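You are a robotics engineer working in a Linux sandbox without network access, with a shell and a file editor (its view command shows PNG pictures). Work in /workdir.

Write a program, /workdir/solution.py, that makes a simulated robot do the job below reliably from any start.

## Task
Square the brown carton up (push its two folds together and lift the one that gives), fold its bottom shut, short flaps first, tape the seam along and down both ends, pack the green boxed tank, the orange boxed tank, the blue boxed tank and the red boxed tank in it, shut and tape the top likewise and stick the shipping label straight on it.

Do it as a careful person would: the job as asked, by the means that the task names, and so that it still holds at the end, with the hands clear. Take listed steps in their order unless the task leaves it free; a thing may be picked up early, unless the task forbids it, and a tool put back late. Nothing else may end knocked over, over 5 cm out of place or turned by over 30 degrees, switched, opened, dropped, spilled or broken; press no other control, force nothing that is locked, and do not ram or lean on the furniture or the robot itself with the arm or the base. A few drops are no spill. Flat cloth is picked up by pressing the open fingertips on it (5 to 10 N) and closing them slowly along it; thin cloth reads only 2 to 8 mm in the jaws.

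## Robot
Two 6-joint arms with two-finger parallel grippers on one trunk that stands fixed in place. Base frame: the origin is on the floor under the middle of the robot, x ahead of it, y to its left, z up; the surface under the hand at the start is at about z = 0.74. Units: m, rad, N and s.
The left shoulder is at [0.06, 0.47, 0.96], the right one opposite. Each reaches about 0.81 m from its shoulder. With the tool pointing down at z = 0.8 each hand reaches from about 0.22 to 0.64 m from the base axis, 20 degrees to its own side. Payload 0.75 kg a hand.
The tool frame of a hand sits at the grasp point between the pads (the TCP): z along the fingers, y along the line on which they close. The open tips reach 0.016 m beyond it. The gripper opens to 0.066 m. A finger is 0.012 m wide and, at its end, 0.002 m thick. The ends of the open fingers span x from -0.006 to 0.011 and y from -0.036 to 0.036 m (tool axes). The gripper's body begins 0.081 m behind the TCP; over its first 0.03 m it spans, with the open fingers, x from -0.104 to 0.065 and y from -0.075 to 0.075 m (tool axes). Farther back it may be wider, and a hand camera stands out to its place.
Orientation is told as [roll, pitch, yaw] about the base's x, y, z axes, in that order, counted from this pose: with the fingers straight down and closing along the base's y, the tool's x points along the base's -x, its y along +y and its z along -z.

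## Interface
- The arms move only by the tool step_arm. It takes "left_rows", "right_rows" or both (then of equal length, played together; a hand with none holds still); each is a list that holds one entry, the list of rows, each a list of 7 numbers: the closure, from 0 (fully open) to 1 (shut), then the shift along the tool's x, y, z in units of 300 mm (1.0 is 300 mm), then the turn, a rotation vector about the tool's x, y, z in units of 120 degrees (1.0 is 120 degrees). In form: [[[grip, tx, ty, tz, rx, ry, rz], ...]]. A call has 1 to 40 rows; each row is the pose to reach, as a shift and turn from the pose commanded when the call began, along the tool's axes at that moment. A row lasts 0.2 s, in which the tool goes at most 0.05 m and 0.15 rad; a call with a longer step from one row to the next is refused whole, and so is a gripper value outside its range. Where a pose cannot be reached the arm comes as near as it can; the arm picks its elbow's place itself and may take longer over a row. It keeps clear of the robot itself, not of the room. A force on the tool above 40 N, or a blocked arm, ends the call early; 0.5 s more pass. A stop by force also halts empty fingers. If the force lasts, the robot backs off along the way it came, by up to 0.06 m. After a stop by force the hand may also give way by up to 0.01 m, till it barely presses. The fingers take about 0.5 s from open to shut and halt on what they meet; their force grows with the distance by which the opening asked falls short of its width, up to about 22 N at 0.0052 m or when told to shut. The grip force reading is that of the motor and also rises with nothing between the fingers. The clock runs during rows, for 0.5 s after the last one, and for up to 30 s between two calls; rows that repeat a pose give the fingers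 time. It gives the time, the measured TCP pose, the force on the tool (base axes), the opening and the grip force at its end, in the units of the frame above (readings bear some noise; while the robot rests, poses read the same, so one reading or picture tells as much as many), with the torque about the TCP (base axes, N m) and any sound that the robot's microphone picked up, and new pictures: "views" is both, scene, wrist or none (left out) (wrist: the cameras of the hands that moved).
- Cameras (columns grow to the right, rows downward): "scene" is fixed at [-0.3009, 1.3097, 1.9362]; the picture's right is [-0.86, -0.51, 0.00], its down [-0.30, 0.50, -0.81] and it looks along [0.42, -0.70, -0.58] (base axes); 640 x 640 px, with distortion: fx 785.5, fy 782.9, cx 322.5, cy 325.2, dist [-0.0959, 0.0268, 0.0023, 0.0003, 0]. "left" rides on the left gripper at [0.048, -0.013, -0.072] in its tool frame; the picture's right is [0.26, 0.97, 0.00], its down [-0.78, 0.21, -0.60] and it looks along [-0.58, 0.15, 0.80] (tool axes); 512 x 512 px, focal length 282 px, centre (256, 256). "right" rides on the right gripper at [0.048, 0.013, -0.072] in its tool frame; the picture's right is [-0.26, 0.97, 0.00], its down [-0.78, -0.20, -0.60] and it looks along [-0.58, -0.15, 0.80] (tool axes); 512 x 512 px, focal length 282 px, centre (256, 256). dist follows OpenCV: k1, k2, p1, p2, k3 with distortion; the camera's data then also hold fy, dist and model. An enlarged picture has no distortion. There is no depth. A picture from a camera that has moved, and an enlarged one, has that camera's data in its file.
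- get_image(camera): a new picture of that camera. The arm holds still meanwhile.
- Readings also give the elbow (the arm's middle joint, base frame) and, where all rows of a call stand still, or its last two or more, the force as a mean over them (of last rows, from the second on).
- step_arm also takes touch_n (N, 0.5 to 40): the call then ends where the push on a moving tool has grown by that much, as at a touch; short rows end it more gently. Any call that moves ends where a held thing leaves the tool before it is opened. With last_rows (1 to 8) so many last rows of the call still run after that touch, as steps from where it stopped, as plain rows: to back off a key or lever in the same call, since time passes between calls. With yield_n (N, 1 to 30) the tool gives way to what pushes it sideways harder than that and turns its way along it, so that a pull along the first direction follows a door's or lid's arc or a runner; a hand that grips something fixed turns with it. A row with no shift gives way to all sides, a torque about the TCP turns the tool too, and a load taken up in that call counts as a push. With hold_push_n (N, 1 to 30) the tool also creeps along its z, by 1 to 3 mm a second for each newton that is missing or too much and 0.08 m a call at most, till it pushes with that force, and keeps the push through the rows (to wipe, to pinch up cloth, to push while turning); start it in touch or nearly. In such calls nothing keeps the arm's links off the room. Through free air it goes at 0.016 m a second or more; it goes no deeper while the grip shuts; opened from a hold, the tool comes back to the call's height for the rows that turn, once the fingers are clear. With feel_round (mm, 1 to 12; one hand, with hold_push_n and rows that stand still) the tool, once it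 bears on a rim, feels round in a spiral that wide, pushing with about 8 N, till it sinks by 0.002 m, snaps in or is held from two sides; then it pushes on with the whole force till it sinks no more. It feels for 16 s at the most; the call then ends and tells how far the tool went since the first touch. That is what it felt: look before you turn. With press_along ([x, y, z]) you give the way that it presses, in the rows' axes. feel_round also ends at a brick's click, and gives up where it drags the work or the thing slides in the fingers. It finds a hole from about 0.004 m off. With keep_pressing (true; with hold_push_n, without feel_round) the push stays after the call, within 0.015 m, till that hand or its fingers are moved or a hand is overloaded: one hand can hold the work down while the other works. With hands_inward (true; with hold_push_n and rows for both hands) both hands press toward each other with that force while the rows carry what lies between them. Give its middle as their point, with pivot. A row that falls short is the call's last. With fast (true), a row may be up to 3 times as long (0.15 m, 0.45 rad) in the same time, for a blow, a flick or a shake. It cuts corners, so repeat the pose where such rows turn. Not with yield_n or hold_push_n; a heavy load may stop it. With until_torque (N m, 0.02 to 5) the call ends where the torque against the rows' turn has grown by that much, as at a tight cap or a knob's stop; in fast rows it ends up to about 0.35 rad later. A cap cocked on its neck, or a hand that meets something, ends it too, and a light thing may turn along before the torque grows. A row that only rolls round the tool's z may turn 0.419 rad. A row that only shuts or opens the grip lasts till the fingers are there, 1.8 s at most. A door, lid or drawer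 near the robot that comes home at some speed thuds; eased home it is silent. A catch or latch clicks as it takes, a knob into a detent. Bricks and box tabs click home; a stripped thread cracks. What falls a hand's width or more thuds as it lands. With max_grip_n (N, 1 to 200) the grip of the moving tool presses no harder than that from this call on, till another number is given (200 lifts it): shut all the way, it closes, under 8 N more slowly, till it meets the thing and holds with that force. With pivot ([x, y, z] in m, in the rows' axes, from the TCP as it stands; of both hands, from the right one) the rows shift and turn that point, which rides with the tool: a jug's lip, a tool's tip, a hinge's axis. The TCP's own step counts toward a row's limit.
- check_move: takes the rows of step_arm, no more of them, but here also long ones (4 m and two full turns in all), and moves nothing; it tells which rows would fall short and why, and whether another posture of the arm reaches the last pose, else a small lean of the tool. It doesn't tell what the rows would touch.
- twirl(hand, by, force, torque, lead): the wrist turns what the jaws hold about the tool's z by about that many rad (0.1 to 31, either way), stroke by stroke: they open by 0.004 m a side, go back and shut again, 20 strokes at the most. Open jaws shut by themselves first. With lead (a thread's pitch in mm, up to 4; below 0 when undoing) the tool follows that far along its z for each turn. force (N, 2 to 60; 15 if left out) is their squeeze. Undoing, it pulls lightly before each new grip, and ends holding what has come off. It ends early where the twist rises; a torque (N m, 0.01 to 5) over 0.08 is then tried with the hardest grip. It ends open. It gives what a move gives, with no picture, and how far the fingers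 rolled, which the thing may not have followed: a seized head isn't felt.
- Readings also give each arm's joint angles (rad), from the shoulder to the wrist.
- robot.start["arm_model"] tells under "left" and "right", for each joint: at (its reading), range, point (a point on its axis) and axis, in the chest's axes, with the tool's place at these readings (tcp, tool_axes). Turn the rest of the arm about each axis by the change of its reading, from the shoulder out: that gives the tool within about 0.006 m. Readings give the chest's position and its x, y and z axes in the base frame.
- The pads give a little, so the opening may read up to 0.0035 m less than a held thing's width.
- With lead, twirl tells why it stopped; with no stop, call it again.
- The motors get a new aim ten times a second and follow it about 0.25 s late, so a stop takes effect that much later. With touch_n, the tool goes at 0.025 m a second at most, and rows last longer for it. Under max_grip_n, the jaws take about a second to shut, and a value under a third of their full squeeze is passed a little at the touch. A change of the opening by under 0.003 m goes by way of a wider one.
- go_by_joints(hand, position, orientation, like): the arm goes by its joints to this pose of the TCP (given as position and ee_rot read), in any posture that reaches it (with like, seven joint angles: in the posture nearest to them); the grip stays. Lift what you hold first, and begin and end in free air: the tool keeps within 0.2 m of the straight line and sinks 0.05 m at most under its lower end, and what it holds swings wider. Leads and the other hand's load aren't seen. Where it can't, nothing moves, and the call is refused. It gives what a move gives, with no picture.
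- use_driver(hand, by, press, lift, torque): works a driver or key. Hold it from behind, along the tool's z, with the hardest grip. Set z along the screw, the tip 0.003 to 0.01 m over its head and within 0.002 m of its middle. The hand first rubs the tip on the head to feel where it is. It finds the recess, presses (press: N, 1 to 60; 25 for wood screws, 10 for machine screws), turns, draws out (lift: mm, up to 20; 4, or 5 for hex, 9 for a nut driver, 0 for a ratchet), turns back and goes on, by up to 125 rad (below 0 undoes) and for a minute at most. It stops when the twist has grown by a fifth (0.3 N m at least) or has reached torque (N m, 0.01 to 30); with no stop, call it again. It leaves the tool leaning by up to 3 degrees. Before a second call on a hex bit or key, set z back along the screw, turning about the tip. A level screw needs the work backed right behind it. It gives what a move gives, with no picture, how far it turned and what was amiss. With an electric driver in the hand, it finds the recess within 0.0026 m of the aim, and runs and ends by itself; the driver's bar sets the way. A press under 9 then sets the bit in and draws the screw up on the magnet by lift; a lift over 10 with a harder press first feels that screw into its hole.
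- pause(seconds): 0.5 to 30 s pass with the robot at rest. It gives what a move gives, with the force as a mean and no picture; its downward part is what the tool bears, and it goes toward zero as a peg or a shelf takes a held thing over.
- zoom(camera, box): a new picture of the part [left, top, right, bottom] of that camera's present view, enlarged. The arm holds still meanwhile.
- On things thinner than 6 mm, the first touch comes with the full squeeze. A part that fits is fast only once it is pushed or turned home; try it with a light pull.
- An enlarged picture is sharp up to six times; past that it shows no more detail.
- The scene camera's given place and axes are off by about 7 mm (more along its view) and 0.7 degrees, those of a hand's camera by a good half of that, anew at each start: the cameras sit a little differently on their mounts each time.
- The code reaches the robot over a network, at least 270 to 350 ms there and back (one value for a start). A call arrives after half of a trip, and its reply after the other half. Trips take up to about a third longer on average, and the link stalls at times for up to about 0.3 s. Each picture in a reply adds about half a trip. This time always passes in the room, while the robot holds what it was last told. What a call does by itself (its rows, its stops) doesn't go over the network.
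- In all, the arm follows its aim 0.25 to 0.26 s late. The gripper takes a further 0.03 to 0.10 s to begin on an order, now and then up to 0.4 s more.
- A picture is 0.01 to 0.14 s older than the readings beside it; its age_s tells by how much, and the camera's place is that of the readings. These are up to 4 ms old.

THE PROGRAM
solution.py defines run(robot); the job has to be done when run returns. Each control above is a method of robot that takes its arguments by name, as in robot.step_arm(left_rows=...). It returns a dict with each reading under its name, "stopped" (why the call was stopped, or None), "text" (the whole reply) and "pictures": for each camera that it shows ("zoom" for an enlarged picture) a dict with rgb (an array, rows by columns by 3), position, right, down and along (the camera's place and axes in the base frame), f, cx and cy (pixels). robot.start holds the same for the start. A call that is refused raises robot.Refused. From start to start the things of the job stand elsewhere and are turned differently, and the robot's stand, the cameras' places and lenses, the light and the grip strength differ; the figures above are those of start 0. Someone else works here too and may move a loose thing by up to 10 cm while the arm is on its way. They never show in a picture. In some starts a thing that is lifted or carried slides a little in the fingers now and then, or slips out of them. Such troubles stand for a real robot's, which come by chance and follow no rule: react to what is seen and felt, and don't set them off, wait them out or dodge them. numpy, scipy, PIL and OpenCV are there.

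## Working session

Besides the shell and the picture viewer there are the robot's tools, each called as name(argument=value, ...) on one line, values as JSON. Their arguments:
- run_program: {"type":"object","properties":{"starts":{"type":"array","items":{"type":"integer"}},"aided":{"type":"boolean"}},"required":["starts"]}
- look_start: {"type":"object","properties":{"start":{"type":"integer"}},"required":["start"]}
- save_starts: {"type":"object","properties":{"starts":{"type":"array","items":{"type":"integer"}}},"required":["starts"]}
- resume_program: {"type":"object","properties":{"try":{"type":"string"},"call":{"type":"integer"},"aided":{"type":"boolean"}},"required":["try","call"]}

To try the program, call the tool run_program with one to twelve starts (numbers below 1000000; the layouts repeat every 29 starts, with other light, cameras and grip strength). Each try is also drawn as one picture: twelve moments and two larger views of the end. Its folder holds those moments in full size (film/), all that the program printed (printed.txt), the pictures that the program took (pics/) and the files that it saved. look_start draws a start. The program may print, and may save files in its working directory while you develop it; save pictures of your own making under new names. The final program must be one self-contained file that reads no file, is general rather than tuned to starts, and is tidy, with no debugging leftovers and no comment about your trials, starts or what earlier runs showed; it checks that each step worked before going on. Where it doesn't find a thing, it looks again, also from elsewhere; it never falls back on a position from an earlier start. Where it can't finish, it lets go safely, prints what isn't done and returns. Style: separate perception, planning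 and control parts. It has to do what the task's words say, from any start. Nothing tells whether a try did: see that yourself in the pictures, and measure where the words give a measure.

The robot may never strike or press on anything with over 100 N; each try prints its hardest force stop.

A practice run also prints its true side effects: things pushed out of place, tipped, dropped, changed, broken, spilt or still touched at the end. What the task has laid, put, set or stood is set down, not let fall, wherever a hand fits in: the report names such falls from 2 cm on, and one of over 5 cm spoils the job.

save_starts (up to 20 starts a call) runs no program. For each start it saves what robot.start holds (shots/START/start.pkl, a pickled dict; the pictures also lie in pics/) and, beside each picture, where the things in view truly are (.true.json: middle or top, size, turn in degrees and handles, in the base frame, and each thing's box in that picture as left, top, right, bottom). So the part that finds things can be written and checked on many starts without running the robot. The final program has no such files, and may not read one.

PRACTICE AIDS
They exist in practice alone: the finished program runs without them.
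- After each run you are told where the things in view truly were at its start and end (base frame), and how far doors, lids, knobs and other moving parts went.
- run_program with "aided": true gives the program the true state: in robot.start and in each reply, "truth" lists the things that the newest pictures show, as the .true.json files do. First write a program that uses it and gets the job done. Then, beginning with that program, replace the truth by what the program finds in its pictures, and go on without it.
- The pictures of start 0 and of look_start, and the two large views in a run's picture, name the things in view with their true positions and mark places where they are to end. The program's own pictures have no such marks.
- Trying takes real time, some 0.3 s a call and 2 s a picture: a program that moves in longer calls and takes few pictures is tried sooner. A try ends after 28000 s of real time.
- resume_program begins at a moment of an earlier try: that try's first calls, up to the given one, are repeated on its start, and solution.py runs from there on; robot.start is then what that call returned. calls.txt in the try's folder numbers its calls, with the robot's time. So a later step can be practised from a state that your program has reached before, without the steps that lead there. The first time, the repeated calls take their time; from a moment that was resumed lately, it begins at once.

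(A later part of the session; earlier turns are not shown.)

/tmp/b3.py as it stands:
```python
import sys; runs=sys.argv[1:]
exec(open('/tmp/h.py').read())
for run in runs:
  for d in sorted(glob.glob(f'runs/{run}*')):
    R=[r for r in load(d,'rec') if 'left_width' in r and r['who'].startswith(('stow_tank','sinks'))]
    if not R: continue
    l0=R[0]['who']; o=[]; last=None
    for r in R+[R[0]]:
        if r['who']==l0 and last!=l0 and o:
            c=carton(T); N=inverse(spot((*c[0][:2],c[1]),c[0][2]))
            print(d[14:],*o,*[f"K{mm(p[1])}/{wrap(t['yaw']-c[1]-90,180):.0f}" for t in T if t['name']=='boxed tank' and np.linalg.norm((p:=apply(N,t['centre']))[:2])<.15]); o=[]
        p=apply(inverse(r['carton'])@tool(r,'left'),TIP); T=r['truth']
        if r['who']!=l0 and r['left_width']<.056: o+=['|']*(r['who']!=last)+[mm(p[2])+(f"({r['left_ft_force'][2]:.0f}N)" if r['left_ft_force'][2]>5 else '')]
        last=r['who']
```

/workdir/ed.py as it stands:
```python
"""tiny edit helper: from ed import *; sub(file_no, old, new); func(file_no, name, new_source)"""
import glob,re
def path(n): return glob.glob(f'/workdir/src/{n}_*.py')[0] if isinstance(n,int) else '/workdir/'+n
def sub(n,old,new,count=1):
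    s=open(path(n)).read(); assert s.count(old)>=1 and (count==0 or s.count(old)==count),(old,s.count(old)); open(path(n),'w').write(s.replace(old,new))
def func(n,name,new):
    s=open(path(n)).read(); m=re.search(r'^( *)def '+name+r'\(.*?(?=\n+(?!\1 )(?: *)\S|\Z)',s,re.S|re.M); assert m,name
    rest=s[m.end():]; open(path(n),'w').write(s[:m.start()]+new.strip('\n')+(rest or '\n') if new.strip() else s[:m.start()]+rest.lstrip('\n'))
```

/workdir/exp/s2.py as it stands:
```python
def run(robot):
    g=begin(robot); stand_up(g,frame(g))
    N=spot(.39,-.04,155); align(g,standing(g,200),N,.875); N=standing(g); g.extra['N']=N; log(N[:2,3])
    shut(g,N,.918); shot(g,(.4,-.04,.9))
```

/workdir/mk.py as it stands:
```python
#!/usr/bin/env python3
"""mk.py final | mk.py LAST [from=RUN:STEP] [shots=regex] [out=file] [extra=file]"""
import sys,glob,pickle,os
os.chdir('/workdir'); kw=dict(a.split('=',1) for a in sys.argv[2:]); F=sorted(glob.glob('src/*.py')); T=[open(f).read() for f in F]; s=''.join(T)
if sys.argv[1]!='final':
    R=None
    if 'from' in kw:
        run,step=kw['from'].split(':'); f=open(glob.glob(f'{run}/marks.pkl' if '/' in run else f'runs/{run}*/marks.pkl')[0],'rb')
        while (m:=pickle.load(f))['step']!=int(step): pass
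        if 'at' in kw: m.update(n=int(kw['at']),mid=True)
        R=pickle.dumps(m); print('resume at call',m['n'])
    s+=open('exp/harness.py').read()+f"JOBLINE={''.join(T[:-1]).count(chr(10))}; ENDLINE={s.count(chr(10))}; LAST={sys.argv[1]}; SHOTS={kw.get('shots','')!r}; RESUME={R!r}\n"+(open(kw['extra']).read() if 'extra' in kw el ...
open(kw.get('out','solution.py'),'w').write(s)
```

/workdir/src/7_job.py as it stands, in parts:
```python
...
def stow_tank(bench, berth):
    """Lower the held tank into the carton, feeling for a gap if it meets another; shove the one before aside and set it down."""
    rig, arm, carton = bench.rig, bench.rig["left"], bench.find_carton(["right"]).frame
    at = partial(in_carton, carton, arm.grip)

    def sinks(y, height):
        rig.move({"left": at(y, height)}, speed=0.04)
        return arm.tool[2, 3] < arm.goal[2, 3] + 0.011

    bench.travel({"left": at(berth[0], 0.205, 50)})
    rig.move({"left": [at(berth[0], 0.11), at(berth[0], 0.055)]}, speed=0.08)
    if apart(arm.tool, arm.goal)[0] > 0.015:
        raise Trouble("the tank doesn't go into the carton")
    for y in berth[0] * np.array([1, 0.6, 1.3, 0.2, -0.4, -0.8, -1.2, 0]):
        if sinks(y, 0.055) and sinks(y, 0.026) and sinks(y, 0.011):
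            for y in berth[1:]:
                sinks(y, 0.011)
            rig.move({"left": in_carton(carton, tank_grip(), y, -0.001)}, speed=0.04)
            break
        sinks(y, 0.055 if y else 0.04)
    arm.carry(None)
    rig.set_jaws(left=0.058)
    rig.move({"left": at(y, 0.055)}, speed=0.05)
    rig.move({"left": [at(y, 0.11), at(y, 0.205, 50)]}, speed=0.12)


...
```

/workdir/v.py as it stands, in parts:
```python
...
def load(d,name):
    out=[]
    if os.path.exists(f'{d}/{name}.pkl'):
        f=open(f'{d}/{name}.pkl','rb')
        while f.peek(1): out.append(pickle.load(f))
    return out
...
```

```bash
cd /workdir && python3 - <<'E'
import json,copy
L=json.load(open('sim/layouts.json'))
a=copy.deepcopy(L['8']); a['tanks']['blue']=[[0.62,0.2,0.76],65]; L['101']=a
json.dump(L,open('sim/layouts.json','w'))
E
cat > /tmp/p1.py <<'E'
BERTHS = ([-0.008], [0.034, -0.04, 0.038], [-0.027, 0.04, -0.02], [0.028])
E
./mk.py 5 out=/tmp/s.py; ./mk.py 5 out=/tmp/s2.py extra=/tmp/p1.py; (./loc.py 101 q=6 > /tmp/la.txt 2>&1 & ./loc.py 5 q=6 src=/tmp/s2.py > /tmp/lb.txt 2>&1; wait); cat /tmp/la.txt /tmp/lb.txt | cut -c1-900; ls -la runs/L_start5; ln -sfn /tmp/L101 runs/L_start101; python3 /tmp/b3.py L_start5 L_start101
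```

```text
seen 427s [416 -13] 179 [2 0 0 0 0 90 90 90 90] | seen 466s [414 -15] 179 [2 -34 0 -34 0 90 90 90 90] | seen 495s [413 -12] 178 [2 -34 0 -34 0 90 90 90 90] | seen 545s [415 -15] 179 [2 -33 0 -33 0 90 90 90 90] | seen 584s [415 -15] 179 [2 -33 0 -33 0 90 90 90 90] | STEP 6 call 259 602s
TIGHT 362r.q6=6 369r.q6=7 384r.q6=6 388r.q6=7 390r.q6=7 271l.q2=7 267l.q2=8 517l.q2=5 519l.q2=3 520l.q2=3 532l.q2=4
CONTACTS left.finger1~table@60.9-62.5 right.finger1~table@61.0-62.5 left.finger0~table@90.5-92.1 carton.front-bottom~right.cam@192.1-199.8 carton~gun.roller@278.6-326.3 carton~gun.plate2@285.0-285.5 carton~gun.roll@329.0-331.5 left.finger0~tank.green@461.0-565.4 left.finger1~tank.green@461.0-477.8 carton~tank.green@476.9-602.5 left.finger0~tank.orange@490.7-513.1 left.finger1~tank.orange@490.7-598.7 tank.green~tank.orange@505.4-507.7 carton~tank.orange@510.8-602.5 left.finger1~tank.blue@528.9-565.6 left.finger0~tank.blue@529.7-598.6 tank.blue~tank.orange@558.1-559.5 carton~tank.blue@563.5-602.5 left.finger0~tank.red@579.8-597.5 left.finger1~tank.red@579.8-597.5 carton~tank.red@596.8-602.5
MOVED carton 123 green 268 orange 401 blue 284 red 407
sim 602s wall 73s
Setback: the tank doesn't go into the carton.
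seen 440s [412 -15] 178 [2 -34 0 -34 0 90 90 90 90] | seen 470s [413 -16] 179 [2 -33 0 -34 0 90 90 90 90] | seen 530s [414 -16] 178 [2 -33 0 -34 0 90 90 90 90] | SETBACK 233 the tank doesn't go into the carton pack_tank:604 stow_tank:585 | seen 552s [413 -15] 178 [2 -33 0 -33 0 90 90 90 90] | FAIL 243 AttributeError("'NoneType' object has no attribute 'paint'") pack:618 pack_tank:607 shows_inside:560 <genexpr>:560 556s
TIGHT 517l.s=12 532l.s=11
CONTACTS left.finger1~table@39.7-41.3 right.finger1~table@39.8-41.3 left.finger0~table@69.0-70.1 carton.front-bottom~right.cam@169.0-177.5 carton~gun.roller@254.9-300.8 carton~gun.plate2@261.1-261.7 carton~gun.roll@303.5-305.9 left.finger0~tank.green@434.7-452.0 left.finger1~tank.green@434.7-452.0 carton~tank.green@451.3-556.3 left.finger0~tank.orange@465.8-513.7 left.finger1~tank.orange@465.8-513.7 tank.green~tank.orange@478.4-556.3 left.finger1~tank.blue@526.1-548.7 left.finger0~tank.blue@526.1-548.7 tank.blue~tank.orange@535.3-536.7
MOVED carton 203 green 328 orange 471
sim 556s wall 69s
lrwxrwxrwx 1 agent agent 7 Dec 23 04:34 runs/L_start5 -> /tmp/L5
 | 36 | 36 7 -8 | -22 K-5/-0
 | 33 | 33 17(7N) 33 33 18(7N) 34 34 17(6N) 34 33 17(6N) 33 33 17(6N) 33 33 17(6N) 33 33 17(6N) 33 33 17(6N) 19 K-5/1 K2/-0
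 | 58(15N) K-4/1 K3/1 K-29/-0
1 | 33 | 33 4 -11 | -21 K-35/1
1 | 33 | 33 5 -11 -10 -10 | -21 K-96/6 K38/-0
1 | 33 | 33 4 -11 -9 -11 | -20 K-99/2 K93/-4 K-33/-1
1 | 33 | 33 4 -11 | -21 K-99/2 K96/-1 K-38/2 K29/0
```

```bash
cd /workdir && grep -H "SETBACK\|FAIL" runs/05[5-9]*/log.txt runs/06*/log.txt | cut -c6-170
```

```text
055_start0/log.txt:FAIL 80 Trouble('stopped in row 3 (left hand): the force on the tool passed its limit at 40 N (the readings are from after the stop); the commande
055_start1/log.txt:FAIL 399 Trouble('stopped in row 4 (left hand): the force on the tool passed its limit at 40 N (the readings are from after the stop); the command
055_start2/log.txt:FAIL 352 Trouble('stopped in row 1 (left hand): the force on the tool passed its limit at 48 N (the readings are from after the stop); the command
055_start4/log.txt:FAIL 331 Trouble("the left hand can't reach where it has to go") pack:415 move:1149 rows_for:1049
055_start6/log.txt:FAIL 328 Trouble('there is no free way for the left hand') pack:413 travel:35 travel:1135
055_start8/log.txt:FAIL 424 Trouble('stopped in row 7 (left hand): the force on the tool passed its limit at 40 N (the readings are from after the stop); the command
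056_start0/log.txt:FAIL 149 Trouble("the flaps don't go down") shut_bottom:356 fold_long_flaps:265
056_start1/log.txt:FAIL 585 Trouble("the roller doesn't bear on the carton") tape_seam:345 run_tape:333 roll:321 stroke:1284
056_start10/log.txt:FAIL 94 Trouble("a hand can't reach where it has to go") square_up:214 lift_fold:145 move:1201 play:1232
056_start11/log.txt:FAIL 227 Trouble("the roller doesn't bear on the carton") tape_seam:345 run_tape:333 roll:321 stroke:1284
056_start3/log.txt:FAIL 119 Trouble('neither fold gives') square_up:217
056_start4/log.txt:FAIL 255 Trouble("the roller doesn't bear on the carton") tape_seam:345 run_tape:333 roll:321 stroke:1284
056_start5/log.txt:FAIL 196 Trouble("the roller doesn't bear on the carton") tape_seam:345 run_tape:329 roll:321 stroke:1284
056_start7/log.txt:FAIL 197 Trouble("the roller doesn't bear on the carton") tape_seam:345 run_tape:329 roll:321 stroke:1284
059_start0/log.txt:FAIL 64 Trouble('stopped in row 11 (left hand): the force on the tool passed its limit at 40 N (the readings are from after the stop); the command
059_start12/log.txt:FAIL 99 Trouble("the carton isn't to be seen") square_up:245 find_carton:76 find:67
059_start14/log.txt:FAIL 186 Trouble("the right hand can't reach where it has to go") tape_seam:389 run_tape:376 lead:358 move:1242 rows_for:1147
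059_start18/log.txt:FAIL 220 Trouble("the right hand can't reach where it has to go") tape_seam:389 run_tape:364 lead:358 move:1242 rows_for:1147
059_start3/log.txt:FAIL 429 Trouble("the right hand can't reach where it has to go") tape_seam:389 run_tape:376 lead:358 move:1242 rows_for:1147
059_start4/log.txt:FAIL 439 Trouble("the right hand can't reach where it has to go") tape_seam:389 run_tape:376 lead:358 move:1242 rows_for:1147
060_start16/log.txt:SETBACK 299 stopped in row 22 (right hand): the force on the tool passed its limit tape_seam:429 put_gun_back:363
060_start16/log.txt:SETBACK 441 stopped in row 21 (right hand): the force on the tool passed its limit tape_seam:429 put_gun_back:363
060_start16/log.txt:FAIL 451 Trouble("the tape doesn't cover the seam") tape_seam:432
060_start18/log.txt:SETBACK 59 a hand has lost what it held clear_work_area:532 take_tank:502
060_start18/log.txt:FAIL 245 Trouble("the carton can't be squared up") square_up:284
060_start3/log.txt:SETBACK 474 stopped in row 10 (left hand): the force on the tool passed its limit tape_seam:426 run_tape:408 travel:47
060_start3/log.txt:SETBACK 519 stopped in row 9 (left hand): the force on the tool passed its limit a tape_seam:426 run_tape:408 travel:47
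060_start3/log.txt:SETBACK 658 stopped in row 10 (left hand): the force on the tool passed its limit tape_seam:426 run_tape:408 travel:47
060_start3/log.txt:FAIL 668 Trouble("the tape doesn't cover the seam") tape_seam:432
061_start36/log.txt:SETBACK 105 the carton isn't to be seen square_up:290 find_carton:81 find:72
061_start37/log.txt:SETBACK 61 stopped in row 12 (right hand): the arm was blocked (hand on something square_up:285 lift_fold:210 push_folds:204
062_start44/log.txt:FAIL 45 Trouble("the orange tank isn't to be seen") survey:121 find:72
062_start46/log.txt:SETBACK 413 stopped in row 6 (left hand): the force on the tool passed its limit a shut_flaps:457 fold_long_flaps:332
062_start46/log.txt:FAIL 442 Trouble('stopped in row 6 (left hand): the force on the tool passed its limit at 47 N (the readings are from after the stop); the comman
062_start69/log.txt:SETBACK 486 the roller doesn't bear on the carton tape_seam:447 run_tape:425 roll:417
```

```bash
cd /workdir && PYTHONPATH=. python3 - <<'E'
from ed import *
sub(7,"for y in berth[0] * np.array([1, 0.6, 1.3, 0.2, -0.4, -0.8, -1.2, 0]):","for y in (berth[0], *np.sign(berth[0]) * np.array([0.02, 0.049, 0.006, -0.014, -0.03, -0.048, 0])):")
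E
./lint.py; ./mk.py 8; cp -r src old/src_063
```

```text
unused: set()
search unused {'merit'}
2134 lines; longest 149 ; over 140: 4
```

run_program(starts=[44,46,63,64,68,70,76,58,62], aided=true)

```text
start 44: the program ran to its end; ended at 1134 s after 518 calls; force stops 0; side effects: none; picture: runs/063_start44/film.png
truly, at the start (base frame, m): brown carton middle [0.465, -0.042, 0.742], turned -91.0 degrees; boxed tank middle [0.406, 0.229, 0.761], turned 169.0 degrees; brown carton inside top [0.421, -0.041, 0.823], turned -91.0 degrees; boxed tank middle [0.364, 0.344, 0.761], turned 10.0 degrees; boxed tank middle [0.547, 0.175, 0.761], turned -3.0 degrees; boxed tank middle [0.512, 0.34, 0.761], turned -6.0 degrees; shipping label middle [0.605, -0.55, 0.815], turned -90.0 degrees; brown carton back bottom flap middle [0.372, -0.2, 0.751], turned to 0.0 degrees (shut 90.0, open 0.0); brown carton front bottom flap middle [0.374, -0.04, 0.742], turned to 0.0 degrees (shut 90.0, open 0.0); brown carton left bottom flap middle [0.379, 0.005, 0.748], turned to 0.0 degrees (shut 90.0, open 0.0); brown carton back wall middle [0.464, -0.201, 0.751], turned to 178.0 degrees (shut 90.0, open 0.0); brown carton left wall middle [0.466, 0.004, 0.748], turned to 2.0 degrees (shut 90.0, open 0.0); brown carton back top flap middle [0.555, -0.203, 0.751], turned to 0.0 degrees (shut 90.0, open 0.0); brown carton front top flap middle [0.557, -0.043, 0.742], turned to 0.0 degrees (shut 90.0, open 0.0); brown carton left top flap middle [0.553, 0.003, 0.748], turned to 0.0 degrees (shut 90.0, open 0.0); spray mask middle [0.425, 0.52, 0.754], turned -89.0 degrees
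truly, at the end (base frame, m): brown carton middle [0.359, -0.132, 0.792], turned 139.0 degrees; shipping label middle [0.402, -0.111, 0.845], turned 49.0 degrees; brown carton right top flap middle [0.347, -0.01, 0.839], turned to 89.9 degrees (shut 90.0, open 0.0); brown carton front top flap middle [0.386, -0.101, 0.843], turned to 90.1 degrees (shut 90.0, open 0.0); brown carton back top flap middle [0.435, -0.035, 0.843], turned to 90.1 degrees (shut 90.0, open 0.0); brown carton left top flap middle [0.474, -0.126, 0.839], turned to 89.9 degrees (shut 90.0, open 0.0); brown carton right wall middle [0.316, 0.016, 0.792], turned to 87.6 degrees (shut 90.0, open 0.0); brown carton back wall middle [0.462, -0.005, 0.792], turned to 92.4 degrees (shut 90.0, open 0.0); brown carton left wall middle [0.506, -0.152, 0.792], turned to 87.6 degrees (shut 90.0, open 0.0); red tape gun middle [0.512, -0.41, 0.769], turned -7.0 degrees
truly, parts that move: brown carton back bottom flap turns from 90 (shut) to 0 (open) degrees: 0 at the start, 0 to 90.3 on the way, 90 at the end; brown carton front bottom flap turns from 90 (shut) to 0 (open) degrees: 0 at the start, -1.9 to 90.3 on the way, 90 at the end; brown carton left bottom flap turns from 90 (shut) to 0 (open) degrees: 0 at the start, -0.2 to 125.5 on the way, 89.7 at the end; brown carton back wall turns from 90 (shut) to 0 (open) degrees: 178 at the start, 49.5 to 178 on the way, 92.4 at the end; brown carton left wall turns from 90 (shut) to 0 (open) degrees: 2 at the start, 2 to 130.5 on the way, 87.6 at the end; brown carton back top flap turns from 90 (shut) to 0 (open) degrees: 0 at the start, -32.4 to 90.3 on the way, 90.1 at the end; brown carton front top flap turns from 90 (shut) to 0 (open) degrees: 0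 at the start, -33.8 to 90.3 on the way, 90.1 at the end; brown carton left top flap turns from 90 (shut) to 0 (open) degrees: 0 at the start, 0 to 123.2 on the way, 89.9 at the end

start 46: the program ran to its end; ended at 1140 s after 520 calls; force stops 0; side effects: none; picture: runs/063_start46/film.png
truly, at the start (base frame, m): brown carton middle [0.388, 0.067, 0.742], turned -97.0 degrees; boxed tank middle [0.338, 0.277, 0.761], turned -7.0 degrees; brown carton inside top [0.344, 0.073, 0.823], turned -97.0 degrees; boxed tank middle [0.332, 0.389, 0.761], turned 172.0 degrees; boxed tank middle [0.479, 0.264, 0.761], turned -25.0 degrees; boxed tank middle [0.476, 0.402, 0.761], turned 106.0 degrees; shipping label middle [0.599, -0.458, 0.815], turned -85.0 degrees; brown carton back bottom flap middle [0.278, -0.08, 0.751], turned to 0.0 degrees (shut 90.0, open 0.0); brown carton back wall middle [0.369, -0.091, 0.751], turned to 178.0 degrees (shut 90.0, open 0.0); leaflet middle [0.687, 0.26, 0.873], turned -90.0 degrees; brown carton front bottom flap middle [0.298, 0.079, 0.742], turned to 0.0 degrees (shut 90.0, open 0.0); brown carton left bottom flap middle [0.307, 0.123, 0.748], turned to 0.0 degrees (shut 90.0, open 0.0); brown carton left wall middle [0.394, 0.112, 0.748], turned to 2.0 degrees (shut 90.0, open 0.0); brown carton back top flap middle [0.459, -0.103, 0.751], turned to 0.0 degrees (shut 90.0, open 0.0); spray mask middle [0.445, 0.62, 0.754], turned -88.0 degrees; spray mask middle [0.515, 0.62, 0.754], turned -92.0 degrees
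truly, at the end (base frame, m): brown carton middle [0.348, -0.126, 0.792], turned 138.0 degrees; shipping label middle [0.391, -0.103, 0.845], turned 48.0 degrees; brown carton right top flap middle [0.337, -0.005, 0.839], turned to 89.9 degrees (shut 90.0, open 0.0); brown carton back top flap middle [0.425, -0.03, 0.843], turned to 90.1 degrees (shut 90.0, open 0.0); brown carton front top flap middle [0.375, -0.096, 0.843], turned to 90.2 degrees (shut 90.0, open 0.0); brown carton left top flap middle [0.464, -0.122, 0.839], turned to 89.9 degrees (shut 90.0, open 0.0); brown carton right wall middle [0.305, 0.021, 0.792], turned to 87.6 degrees (shut 90.0, open 0.0); brown carton back wall middle [0.452, 0.0, 0.792], turned to 92.4 degrees (shut 90.0, open 0.0); brown carton left wall middle [0.495, -0.147, 0.792], turned to 87.6 degrees (shut 90.0, open 0.0); red tape gun middle [0.568, -0.287, 0.769], turned 2.0 degrees
truly, parts that move: brown carton back bottom flap turns from 90 (shut) to 0 (open) degrees: 0 at the start, -0.3 to 90.3 on the way, 90 at the end; brown carton back wall turns from 90 (shut) to 0 (open) degrees: 178 at the start, 45 to 178 on the way, 92.4 at the end; brown carton front bottom flap turns from 90 (shut) to 0 (open) degrees: 0 at the start, -1.3 to 90.3 on the way, 90 at the end; brown carton left bottom flap turns from 90 (shut) to 0 (open) degrees: 0 at the start, 0 to 125.3 on the way, 89.7 at the end; brown carton left wall turns from 90 (shut) to 0 (open) degrees: 2 at the start, 2 to 135 on the way, 87.6 at the end; brown carton back top flap turns from 90 (shut) to 0 (open) degrees: 0 at the start, -34.5 to 90.3 on the way, 90.1 at the end; brown carton left top flap turns from 90 (shut) to 0 (open) degrees: 0 at the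 start, 0 to 126.3 on the way, 89.9 at the end; brown carton front top flap turns from 90 (shut) to 0 (open) degrees: 0 at the start, -33.3 to 90.3 on the way, 90.2 at the end
Setback: a hand has lost what it held.

start 63: the program ran to its end; ended at 909 s after 431 calls; force stops 0; side effects: none; picture: runs/063_start63/film.png
truly, at the start (base frame, m): brown carton middle [0.362, 0.092, 0.742], turned -88.0 degrees; boxed tank middle [0.36, 0.294, 0.761], turned -15.0 degrees; brown carton inside top [0.317, 0.09, 0.823], turned -88.0 degrees; boxed tank middle [0.354, 0.436, 0.761], turned 13.0 degrees; boxed tank middle [0.508, 0.273, 0.761], turned -9.0 degrees; boxed tank middle [0.491, 0.422, 0.761], turned 113.0 degrees; shipping label middle [0.473, -0.457, 0.815], turned -103.0 degrees; brown carton front bottom flap middle [0.271, 0.088, 0.742], turned to 0.0 degrees (shut 90.0, open 0.0); brown carton back bottom flap middle [0.277, -0.071, 0.751], turned to 0.0 degrees (shut 90.0, open 0.0); brown carton left bottom flap middle [0.273, 0.134, 0.748], turned to 0.0 degrees (shut 90.0, open 0.0); brown carton back wall middle [0.369, -0.067, 0.751], turned to 178.0 degrees (shut 90.0, open 0.0); brown carton left wall middle [0.36, 0.137, 0.748], turned to 2.0 degrees (shut 90.0, open 0.0); brown carton front top flap middle [0.453, 0.096, 0.742], turned to 0.0 degrees (shut 90.0, open 0.0); brown carton back top flap middle [0.46, -0.064, 0.751], turned to 0.0 degrees (shut 90.0, open 0.0); brown carton left top flap middle [0.447, 0.141, 0.748], turned to 0.0 degrees (shut 90.0, open 0.0); leaflet middle [0.684, 0.26, 0.873], turned -90.0 degrees
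truly, at the end (base frame, m): brown carton middle [0.424, -0.118, 0.792], turned 178.0 degrees; boxed tank middle [0.467, -0.06, 0.768], turned -89.0 degrees; boxed tank middle [0.378, -0.053, 0.769], turned -93.0 degrees; boxed tank middle [0.428, -0.048, 0.808], turned -93.0 degrees; boxed tank middle [0.484, 0.422, 0.761], turned 113.0 degrees; shipping label middle [0.473, -0.457, 0.815], turned -103.0 degrees; brown carton front top flap middle [0.423, -0.13, 0.882], turned to -16.4 degrees (shut 90.0, open 0.0); brown carton right top flap middle [0.296, -0.032, 0.88], turned to -1.4 degrees (shut 90.0, open 0.0); spray mask middle [0.375, 0.62, 0.754], turned -89.0 degrees; brown carton right wall middle [0.297, -0.031, 0.792], turned to 87.6 degrees (shut 90.0, open 0.0); spray mask middle [0.445, 0.62, 0.754], turned -88.0 degrees; spray mask middle [0.515, 0.62, 0.754], turned -92.0 degrees; brown carton right bottom flap middle [0.338, -0.031, 0.745], turned to 89.7 degrees (shut 90.0, open 0.0); brown carton back top flap middle [0.424, 0.057, 0.882], turned to -16.2 degrees (shut 90.0, open 0.0); brown carton left top flap middle [0.55, -0.042, 0.88], turned to 0.0 degrees (shut 90.0, open 0.0); spray mask middle [0.585, 0.62, 0.754], turned -90.0 degrees
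truly, parts that move: brown carton front bottom flap turns from 90 (shut) to 0 (open) degrees: 0 at the start, -1.3 to 90.3 on the way, 90 at the end; brown carton back bottom flap turns from 90 (shut) to 0 (open) degrees: 0 at the start, 0 to 90.3 on the way, 90 at the end; brown carton left bottom flap turns from 90 (shut) to 0 (open) degrees: 0 at the start, 0 to 126.3 on the way, 89.7 at the end; brown carton back wall turns from 90 (shut) to 0 (open) degrees: 178 at the start, 45 to 178 on the way, 92.4 at the end; brown carton left wall turns from 90 (shut) to 0 (open) degrees: 2 at the start, 2 to 135 on the way, 87.6 at the end; brown carton front top flap turns from 90 (shut) to 0 (open) degrees: 0 at the start, -33.1 to 4 on the way, -16.4 at the end; brown carton back top flap turns from 90 (shut) to 0 (open) degrees: 0 at the start, -33 to 4.7 on the way, -16.2 at the end; brown carton left top flap turns from 90 (shut) to 0 (open) degrees: 0 at the start, 0 to 0 on the way, 0 at the end
Setback: the tank doesn't go into the carton.
Setback: the tank doesn't go into the carton.
Setback: the tank doesn't go into the carton.
Setback: the tank doesn't go into the carton.

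start 64: the program ran to its end; ended at 1142 s after 509 calls; force stops 0; side effects: none; picture: runs/063_start64/film.png
truly, at the start (base frame, m): brown carton middle [0.49, 0.07, 0.742], turned -90.0 degrees; boxed tank middle [0.374, 0.346, 0.761], turned -15.0 degrees; boxed tank middle [0.493, 0.45, 0.761], turned -168.0 degrees; boxed tank middle [0.52, 0.259, 0.761], turned -34.0 degrees; boxed tank middle [0.547, 0.37, 0.761], turned 2.0 degrees; shipping label middle [0.605, -0.45, 0.815], turned -90.0 degrees; brown carton back bottom flap middle [0.399, -0.09, 0.751], turned to 0.0 degrees (shut 90.0, open 0.0); brown carton front bottom flap middle [0.399, 0.07, 0.742], turned to 0.0 degrees (shut 90.0, open 0.0); brown carton left bottom flap middle [0.403, 0.115, 0.748], turned to 0.0 degrees (shut 90.0, open 0.0); brown carton back wall middle [0.49, -0.09, 0.751], turned to 178.0 degrees (shut 90.0, open 0.0); brown carton left wall middle [0.49, 0.115, 0.748], turned to 2.0 degrees (shut 90.0, open 0.0); brown carton back top flap middle [0.581, -0.09, 0.751], turned to 0.0 degrees (shut 90.0, open 0.0); brown carton front top flap middle [0.581, 0.07, 0.742], turned to 0.0 degrees (shut 90.0, open 0.0); brown carton left top flap middle [0.577, 0.115, 0.748], turned to 0.0 degrees (shut 90.0, open 0.0); spray mask middle [0.425, 0.62, 0.754], turned -89.0 degrees; leaflet middle [0.734, 0.26, 0.873], turned -90.0 degrees
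truly, at the end (base frame, m): brown carton middle [0.358, -0.129, 0.792], turned 138.0 degrees; shipping label middle [0.4, -0.108, 0.845], turned 48.0 degrees; brown carton right top flap middle [0.348, -0.008, 0.839], turned to 89.9 degrees (shut 90.0, open 0.0); brown carton back top flap middle [0.436, -0.034, 0.843], turned to 90.0 degrees (shut 90.0, open 0.0); brown carton front top flap middle [0.386, -0.099, 0.843], turned to 90.2 degrees (shut 90.0, open 0.0); brown carton left top flap middle [0.474, -0.126, 0.839], turned to 89.9 degrees (shut 90.0, open 0.0); brown carton right wall middle [0.317, 0.018, 0.792], turned to 87.6 degrees (shut 90.0, open 0.0); brown carton back wall middle [0.463, -0.004, 0.792], turned to 92.4 degrees (shut 90.0, open 0.0); brown carton left wall middle [0.505, -0.152, 0.792], turned to 87.6 degrees (shut 90.0, open 0.0); red tape gun middle [0.509, -0.318, 0.769], turned -4.0 degrees
truly, parts that move: brown carton back bottom flap turns from 90 (shut) to 0 (open) degrees: 0 at the start, 0 to 90.3 on the way, 90 at the end; brown carton front bottom flap turns from 90 (shut) to 0 (open) degrees: 0 at the start, -1.3 to 90.3 on the way, 90 at the end; brown carton left bottom flap turns from 90 (shut) to 0 (open) degrees: 0 at the start, -0.2 to 125.6 on the way, 89.7 at the end; brown carton back wall turns from 90 (shut) to 0 (open) degrees: 178 at the start, 45 to 178 on the way, 92.4 at the end; brown carton left wall turns from 90 (shut) to 0 (open) degrees: 2 at the start, 2 to 135 on the way, 87.6 at the end; brown carton back top flap turns from 90 (shut) to 0 (open) degrees: 0 at the start, -33 to 90.3 on the way, 90 at the end; brown carton front top flap turns from 90 (shut) to 0 (open) degrees: 0 at the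 start, -32.9 to 90.3 on the way, 90.2 at the end; brown carton left top flap turns from 90 (shut) to 0 (open) degrees: 0 at the start, 0 to 124.9 on the way, 89.9 at the end

start 68: the program ran to its end; ended at 1567 s after 743 calls; force stops 0; side effects: none; picture: runs/063_start68/film.png
truly, at the start (base frame, m): brown carton middle [0.444, -0.12, 0.742], turned -80.0 degrees; boxed tank middle [0.363, 0.107, 0.761], turned 116.0 degrees; brown carton inside top [0.4, -0.128, 0.823], turned -80.0 degrees; boxed tank middle [0.339, 0.251, 0.761], turned 113.0 degrees; boxed tank middle [0.51, 0.085, 0.761], turned -20.0 degrees; boxed tank middle [0.501, 0.21, 0.761], turned -116.0 degrees; shipping label middle [0.66, -0.533, 0.815], turned -85.0 degrees; brown carton left bottom flap middle [0.35, -0.091, 0.748], turned to 0.0 degrees (shut 90.0, open 0.0); brown carton front bottom flap middle [0.354, -0.136, 0.742], turned to 0.0 degrees (shut 90.0, open 0.0); brown carton left wall middle [0.436, -0.075, 0.748], turned to 2.0 degrees (shut 90.0, open 0.0); brown carton back bottom flap middle [0.381, -0.293, 0.751], turned to 0.0 degrees (shut 90.0, open 0.0); brown carton back wall middle [0.471, -0.277, 0.751], turned to 178.0 degrees (shut 90.0, open 0.0); brown carton left top flap middle [0.522, -0.06, 0.748], turned to 0.0 degrees (shut 90.0, open 0.0); brown carton front top flap middle [0.534, -0.104, 0.742], turned to 0.0 degrees (shut 90.0, open 0.0); brown carton back top flap middle [0.561, -0.262, 0.751], turned to 0.0 degrees (shut 90.0, open 0.0); leaflet middle [0.684, 0.11, 0.873], turned -90.0 degrees
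truly, at the end (base frame, m): brown carton middle [0.353, -0.127, 0.792], turned 138.0 degrees; shipping label middle [0.396, -0.106, 0.845], turned 46.0 degrees; brown carton right top flap middle [0.343, -0.005, 0.839], turned to 89.9 degrees (shut 90.0, open 0.0); brown carton back top flap middle [0.431, -0.031, 0.843], turned to 90.0 degrees (shut 90.0, open 0.0); brown carton front top flap middle [0.38, -0.097, 0.843], turned to 90.2 degrees (shut 90.0, open 0.0); brown carton left top flap middle [0.468, -0.123, 0.839], turned to 89.9 degrees (shut 90.0, open 0.0); brown carton right wall middle [0.312, 0.022, 0.792], turned to 87.6 degrees (shut 90.0, open 0.0); brown carton back wall middle [0.458, -0.001, 0.792], turned to 92.4 degrees (shut 90.0, open 0.0); brown carton left wall middle [0.499, -0.149, 0.792], turned to 87.6 degrees (shut 90.0, open 0.0); leaflet middle [0.684, 0.11, 0.873], turned -90.0 degrees; red tape gun middle [0.436, -0.495, 0.769], turned -16.0 degrees
truly, parts that move: brown carton left bottom flap turns from 90 (shut) to 0 (open) degrees: 0 at the start, -0.5 to 126.3 on the way, 89.7 at the end; brown carton front bottom flap turns from 90 (shut) to 0 (open) degrees: 0 at the start, -1.3 to 90.3 on the way, 90 at the end; brown carton left wall turns from 90 (shut) to 0 (open) degrees: 2 at the start, 2 to 135 on the way, 87.6 at the end; brown carton back bottom flap turns from 90 (shut) to 0 (open) degrees: 0 at the start, -0.1 to 90.3 on the way, 90 at the end; brown carton back wall turns from 90 (shut) to 0 (open) degrees: 178 at the start, 45 to 178 on the way, 92.4 at the end; brown carton left top flap turns from 90 (shut) to 0 (open) degrees: 0 at the start, -0.1 to 124.2 on the way, 89.9 at the end; brown carton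 front top flap turns from 90 (shut) to 0 (open) degrees: 0 at the start, -34 to 90.3 on the way, 90.2 at the end; brown carton back top flap turns from 90 (shut) to 0 (open) degrees: 0 at the start, -33 to 90.3 on the way, 90 at the end
Setback: the roller doesn't bear on the carton.
Setback: the left hand can't reach where it has to go.
Setback: the label isn't to be seen.
Setback: the label isn't to be seen.

start 70: the program ran to its end; ended at 1155 s after 545 calls; force stops 0; side effects: none; picture: runs/063_start70/film.png
truly, at the start (base frame, m): brown carton middle [0.504, 0.06, 0.742], turned -94.0 degrees; boxed tank middle [0.418, 0.271, 0.761], turned 143.0 degrees; brown carton inside top [0.459, 0.063, 0.823], turned -94.0 degrees; boxed tank middle [0.49, 0.406, 0.761], turned 14.0 degrees; boxed tank middle [0.569, 0.293, 0.761], turned -171.0 degrees; boxed tank middle [0.632, 0.414, 0.761], turned 84.0 degrees; shipping label middle [0.655, -0.45, 0.815], turned -90.0 degrees; brown carton back bottom flap middle [0.402, -0.093, 0.751], turned to 0.0 degrees (shut 90.0, open 0.0); brown carton left bottom flap middle [0.419, 0.111, 0.748], turned to 0.0 degrees (shut 90.0, open 0.0); brown carton left wall middle [0.507, 0.105, 0.748], turned to 2.0 degrees (shut 90.0, open 0.0); brown carton front bottom flap middle [0.413, 0.066, 0.742], turned to 0.0 degrees (shut 90.0, open 0.0); brown carton back wall middle [0.494, -0.099, 0.751], turned to 178.0 degrees (shut 90.0, open 0.0); brown carton left top flap middle [0.594, 0.1, 0.748], turned to 0.0 degrees (shut 90.0, open 0.0); brown carton front top flap middle [0.595, 0.054, 0.742], turned to 0.0 degrees (shut 90.0, open 0.0); brown carton back top flap middle [0.585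, -0.105, 0.751], turned to 0.0 degrees (shut 90.0, open 0.0); spray mask middle [0.475, 0.62, 0.754], turned -89.0 degrees
truly, at the end (base frame, m): brown carton middle [0.361, -0.133, 0.792], turned 137.0 degrees; shipping label middle [0.409, -0.116, 0.845], turned 47.0 degrees; brown carton right top flap middle [0.353, -0.011, 0.839], turned to 89.9 degrees (shut 90.0, open 0.0); brown carton front top flap middle [0.389, -0.104, 0.843], turned to 90.2 degrees (shut 90.0, open 0.0); brown carton back top flap middle [0.441, -0.039, 0.843], turned to 90.1 degrees (shut 90.0, open 0.0); brown carton left top flap middle [0.477, -0.132, 0.839], turned to 89.9 degrees (shut 90.0, open 0.0); brown carton right wall middle [0.323, 0.015, 0.792], turned to 87.6 degrees (shut 90.0, open 0.0); brown carton back wall middle [0.469, -0.01, 0.792], turned to 92.4 degrees (shut 90.0, open 0.0); brown carton left wall middle [0.508, -0.158, 0.792], turned to 87.6 degrees (shut 90.0, open 0.0); red tape gun middle [0.558, -0.316, 0.769], turned 1.0 degrees
truly, parts that move: brown carton back bottom flap turns from 90 (shut) to 0 (open) degrees: 0 at the start, 0 to 90.3 on the way, 90 at the end; brown carton left bottom flap turns from 90 (shut) to 0 (open) degrees: 0 at the start, 0 to 126.8 on the way, 89.7 at the end; brown carton left wall turns from 90 (shut) to 0 (open) degrees: 2 at the start, 2 to 135 on the way, 87.6 at the end; brown carton front bottom flap turns from 90 (shut) to 0 (open) degrees: 0 at the start, -1.5 to 90.3 on the way, 90 at the end; brown carton back wall turns from 90 (shut) to 0 (open) degrees: 178 at the start, 45 to 178 on the way, 92.4 at the end; brown carton left top flap turns from 90 (shut) to 0 (open) degrees: 0 at the start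, 0 to 125.4 on the way, 89.9 at the end; brown carton front top flap turns from 90 (shut) to 0 (open) degrees: 0 at the start, -32.7 to 90.3 on the way, 90.2 at the end; brown carton back top flap turns from 90 (shut) to 0 (open) degrees: 0 at the start, -35.3 to 90.3 on the way, 90.1 at the end
Setback: the left hand can't reach where it has to go.
Setback: the label isn't to be seen.
Setback: the label isn't to be seen.

start 76: the program ran to its end; ended at 406 s after 189 calls; force stops 0; side effects: none; picture: runs/063_start76/film.png
truly, at the start (base frame, m): brown carton middle [0.413, -0.103, 0.742], turned -71.0 degrees; boxed tank middle [0.314, 0.117, 0.761], turned 139.0 degrees; brown carton inside top [0.371, -0.118, 0.823], turned -71.0 degrees; boxed tank middle [0.35, 0.261, 0.761], turned -52.0 degrees; boxed tank middle [0.487, 0.116, 0.761], turned 8.0 degrees; boxed tank middle [0.5, 0.228, 0.761], turned -97.0 degrees; shipping label middle [0.54, -0.617, 0.815], turned -82.0 degrees; brown carton back bottom flap middle [0.38, -0.285, 0.751], turned to 0.0 degrees (shut 90.0, open 0.0); brown carton front bottom flap middle [0.327, -0.134, 0.742], turned to 0.0 degrees (shut 90.0, open 0.0); brown carton left bottom flap middle [0.315, -0.09, 0.748], turned to 0.0 degrees (shut 90.0, open 0.0); brown carton back wall middle [0.466, -0.254, 0.751], turned to 178.0 degrees (shut 90.0, open 0.0); brown carton left wall middle [0.398, -0.061, 0.748], turned to 2.0 degrees (shut 90.0, open 0.0); brown carton left top flap middle [0.48, -0.032, 0.748], turned to 0.0 degrees (shut 90.0, open 0.0); brown carton back top flap middle [0.552, -0.224, 0.751], turned to 0.0 degrees (shut 90.0, open 0.0); brown carton front top flap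 middle [0.499, -0.073, 0.742], turned to 0.0 degrees (shut 90.0, open 0.0); red tape gun middle [0.453, -0.442, 0.769], turned -5.0 degrees
truly, at the end (base frame, m): brown carton middle [0.376, 0.189, 0.783], turned -145.0 degrees; boxed tank middle [0.333, 0.301, 0.761], turned 179.0 degrees; boxed tank middle [0.485, 0.217, 0.761], turned 0.0 degrees; boxed tank middle [0.508, 0.299, 0.761], turned 179.0 degrees; shipping label middle [0.54, -0.617, 0.815], turned -82.0 degrees; brown carton back top flap middle [0.363, 0.036, 0.89], turned to 0.3 degrees (shut 90.0, open 0.0); brown carton back wall middle [0.309, 0.108, 0.908], turned to 120.6 degrees (shut 90.0, open 0.0); brown carton right top flap middle [0.291, 0.009, 0.809], turned to 1.1 degrees (shut 90.0, open 0.0); brown carton right wall middle [0.24, 0.077, 0.826], turned to 59.4 degrees (shut 90.0, open 0.0); brown carton back bottom flap middle [0.256, 0.18, 0.926], turned to 0.1 degrees (shut 90.0, open 0.0); brown carton right bottom flap middle [0.189, 0.146, 0.844], turned to 1.2 degrees (shut 90.0, open 0.0); red tape gun middle [0.453, -0.442, 0.769], turned -5.0 degrees; brown carton front top flap middle [0.429, 0.117, 0.766], turned to 1.8 degrees (shut 90.0, open 0.0); brown carton left top flap middle [0.496, 0.151, 0.848], turned to 0.6 degrees (shut 90.0, open 0.0); brown carton left wall middle [0.445, 0.22, 0.865], turned to 59.4 degrees (shut 90.0, open 0.0); brown carton left bottom flap middle [0.39, 0.286, 0.879], turned to 8.5 degrees (shut 90.0, open 0.0)
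truly, parts that move: brown carton back bottom flap turns from 90 (shut) to 0 (open) degrees: 0 at the start, 0 to 0.1 on the way, 0.1 at the end; brown carton front bottom flap turns from 90 (shut) to 0 (open) degrees: 0 at the start, -4.8 to 8.7 on the way, -2.3 at the end; brown carton left bottom flap turns from 90 (shut) to 0 (open) degrees: 0 at the start, -2.2 to 8.5 on the way, 8.5 at the end; brown carton back wall turns from 90 (shut) to 0 (open) degrees: 178 at the start, 45 to 178 on the way, 120.6 at the end; brown carton left wall turns from 90 (shut) to 0 (open) degrees: 2 at the start, 2 to 135 on the way, 59.4 at the end; brown carton left top flap turns from 90 (shut) to 0 (open) degrees: 0 at the start, -0.7 to 3.6 on the way, 0.6 at the end; brown carton back top flap turns from 90 (shut) to 0 (open) degrees: 0 at the start, -1.1 to 3.4 on the way, 0.3 at the end; brown carton front top flap turns from 90 (shut) to 0 (open) degrees: 0 at the start, 0 to 1.8 on the way, 1.8 at the end
Setback: the carton isn't to be seen.

start 58: the program ran to its end; ended at 1107 s after 501 calls; force stops 0; side effects: none; picture: runs/063_start58/film.png
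truly, at the start (base frame, m): brown carton middle [0.44, 0.07, 0.742], turned -90.0 degrees; boxed tank middle [0.35, 0.275, 0.761], turned 3.0 degrees; brown carton inside top [0.395, 0.07, 0.823], turned -90.0 degrees; boxed tank middle [0.32, 0.394, 0.761], turned 75.0 degrees; boxed tank middle [0.482, 0.33, 0.761], turned 173.0 degrees; boxed tank middle [0.459, 0.461, 0.761], turned 29.0 degrees; shipping label middle [0.555, -0.45, 0.815], turned -90.0 degrees; brown carton back bottom flap middle [0.349, -0.09, 0.751], turned to 0.0 degrees (shut 90.0, open 0.0); brown carton back wall middle [0.44, -0.09, 0.751], turned to 178.0 degrees (shut 90.0, open 0.0); brown carton front bottom flap middle [0.349, 0.07, 0.742], turned to 0.0 degrees (shut 90.0, open 0.0); brown carton right wall middle [0.44, -0.135, 0.745], turned to 2.0 degrees (shut 90.0, open 0.0); brown carton left bottom flap middle [0.353, 0.115, 0.748], turned to 0.0 degrees (shut 90.0, open 0.0); brown carton left wall middle [0.44, 0.115, 0.748], turned to 2.0 degrees (shut 90.0, open 0.0); brown carton back top flap middle [0.531, -0.09, 0.751], turned to 0.0 degrees (shut 90.0, open 0.0); brown carton front top flap middle [0.531, 0.07, 0.742], turned to 0.0 degrees (shut 90.0, open 0.0); brown carton left top flap middle [0.527, 0.115, 0.748], turned to 0.0 degrees (shut 90.0, open 0.0)
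truly, at the end (base frame, m): brown carton middle [0.358, -0.129, 0.792], turned 138.0 degrees; shipping label middle [0.403, -0.107, 0.845], turned 48.0 degrees; brown carton right top flap middle [0.348, -0.007, 0.839], turned to 89.9 degrees (shut 90.0, open 0.0); brown carton back top flap middle [0.436, -0.034, 0.843], turned to 90.1 degrees (shut 90.0, open 0.0); brown carton front top flap middle [0.386, -0.099, 0.843], turned to 90.1 degrees (shut 90.0, open 0.0); brown carton right wall middle [0.317, 0.019, 0.792], turned to 87.6 degrees (shut 90.0, open 0.0); brown carton left top flap middle [0.474, -0.125, 0.839], turned to 89.9 degrees (shut 90.0, open 0.0); brown carton back wall middle [0.463, -0.004, 0.792], turned to 92.4 degrees (shut 90.0, open 0.0); brown carton left wall middle [0.505, -0.151, 0.792], turned to 87.6 degrees (shut 90.0, open 0.0); red tape gun middle [0.457, -0.325, 0.769], turned 0.0 degrees
truly, parts that move: brown carton back bottom flap turns from 90 (shut) to 0 (open) degrees: 0 at the start, 0 to 90.3 on the way, 90 at the end; brown carton back wall turns from 90 (shut) to 0 (open) degrees: 178 at the start, 45 to 178 on the way, 92.4 at the end; brown carton front bottom flap turns from 90 (shut) to 0 (open) degrees: 0 at the start, -1.3 to 90.3 on the way, 90 at the end; brown carton right wall turns from 90 (shut) to 0 (open) degrees: 2 at the start, 2 to 135 on the way, 87.6 at the end; brown carton left bottom flap turns from 90 (shut) to 0 (open) degrees: 0 at the start, -0.3 to 127 on the way, 89.7 at the end; brown carton left wall turns from 90 (shut) to 0 (open) degrees: 2 at the start, 2 to 135 on the way, 87.6 at the end; brown carton back top flap turns from 90 (shut) to 0 (open) degrees: 0 at the start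, -33.8 to 90.3 on the way, 90.1 at the end; brown carton front top flap turns from 90 (shut) to 0 (open) degrees: 0 at the start, -33.9 to 90.3 on the way, 90.1 at the end

start 62: the program ran to its end; ended at 1120 s after 516 calls; force stops 0; side effects: none; picture: runs/063_start62/film.png
truly, at the start (base frame, m): brown carton middle [0.49, -0.03, 0.742], turned -90.0 degrees; boxed tank middle [0.482, 0.366, 0.761], turned 4.0 degrees; brown carton inside top [0.445, -0.03, 0.823], turned -90.0 degrees; boxed tank middle [0.368, 0.331, 0.761], turned 84.0 degrees; boxed tank middle [0.437, 0.182, 0.761], turned -2.0 degrees; boxed tank middle [0.547, 0.27, 0.761], turned 2.0 degrees; shipping label middle [0.605, -0.55, 0.815], turned -90.0 degrees; brown carton back bottom flap middle [0.399, -0.19, 0.751], turned to 0.0 degrees (shut 90.0, open 0.0); brown carton front bottom flap middle [0.399, -0.03, 0.742], turned to 0.0 degrees (shut 90.0, open 0.0); brown carton left bottom flap middle [0.403, 0.015, 0.748], turned to 0.0 degrees (shut 90.0, open 0.0); brown carton back wall middle [0.49, -0.19, 0.751], turned to 178.0 degrees (shut 90.0, open 0.0); brown carton left wall middle [0.49, 0.015, 0.748], turned to 2.0 degrees (shut 90.0, open 0.0); brown carton back top flap middle [0.581, -0.19, 0.751], turned to 0.0 degrees (shut 90.0, open 0.0); spray mask middle [0.425, 0.52, 0.754], turned -89.0 degrees; brown carton front top flap middle [0.581, -0.03, 0.742], turned to 0.0 degrees (shut 90.0, open 0.0); spray mask middle [0.495, 0.52, 0.754], turned -88.0 degrees
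truly, at the end (base frame, m): brown carton middle [0.354, -0.13, 0.792], turned 136.0 degrees; shipping label middle [0.402, -0.114, 0.845], turned 46.0 degrees; brown carton right top flap middle [0.347, -0.008, 0.839], turned to 89.9 degrees (shut 90.0, open 0.0); brown carton front top flap middle [0.382, -0.1, 0.843], turned to 90.2 degrees (shut 90.0, open 0.0); brown carton back top flap middle [0.435, -0.037, 0.843], turned to 90.0 degrees (shut 90.0, open 0.0); brown carton left top flap middle [0.469, -0.129, 0.839], turned to 89.9 degrees (shut 90.0, open 0.0); brown carton right wall middle [0.317, 0.02, 0.792], turned to 87.6 degrees (shut 90.0, open 0.0); brown carton back wall middle [0.463, -0.007, 0.792], turned to 92.4 degrees (shut 90.0, open 0.0); brown carton left wall middle [0.5, -0.156, 0.792], turned to 87.6 degrees (shut 90.0, open 0.0); red tape gun middle [0.511, -0.412, 0.769], turned -6.0 degrees
truly, parts that move: brown carton back bottom flap turns from 90 (shut) to 0 (open) degrees: 0 at the start, -0.1 to 90.3 on the way, 90 at the end; brown carton front bottom flap turns from 90 (shut) to 0 (open) degrees: 0 at the start, -1.3 to 90.3 on the way, 90 at the end; brown carton left bottom flap turns from 90 (shut) to 0 (open) degrees: 0 at the start, -0.3 to 126.2 on the way, 89.7 at the end; brown carton back wall turns from 90 (shut) to 0 (open) degrees: 178 at the start, 45 to 178 on the way, 92.4 at the end; brown carton left wall turns from 90 (shut) to 0 (open) degrees: 2 at the start, 2 to 135 on the way, 87.6 at the end; brown carton back top flap turns from 90 (shut) to 0 (open) degrees: 0 at the start, -33 to 90.3 on the way, 90 at the end; brown carton front top flap turns from 90 (shut) to 0 (open) degrees: 0 at the start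, -34.1 to 90.3 on the way, 90.2 at the end; brown carton left top flap turns from 90 (shut) to 0 (open) degrees: 0 at the start, 0 to 124.9 on the way, 89.9 at the end
Setback: a hand has lost what it held.
```

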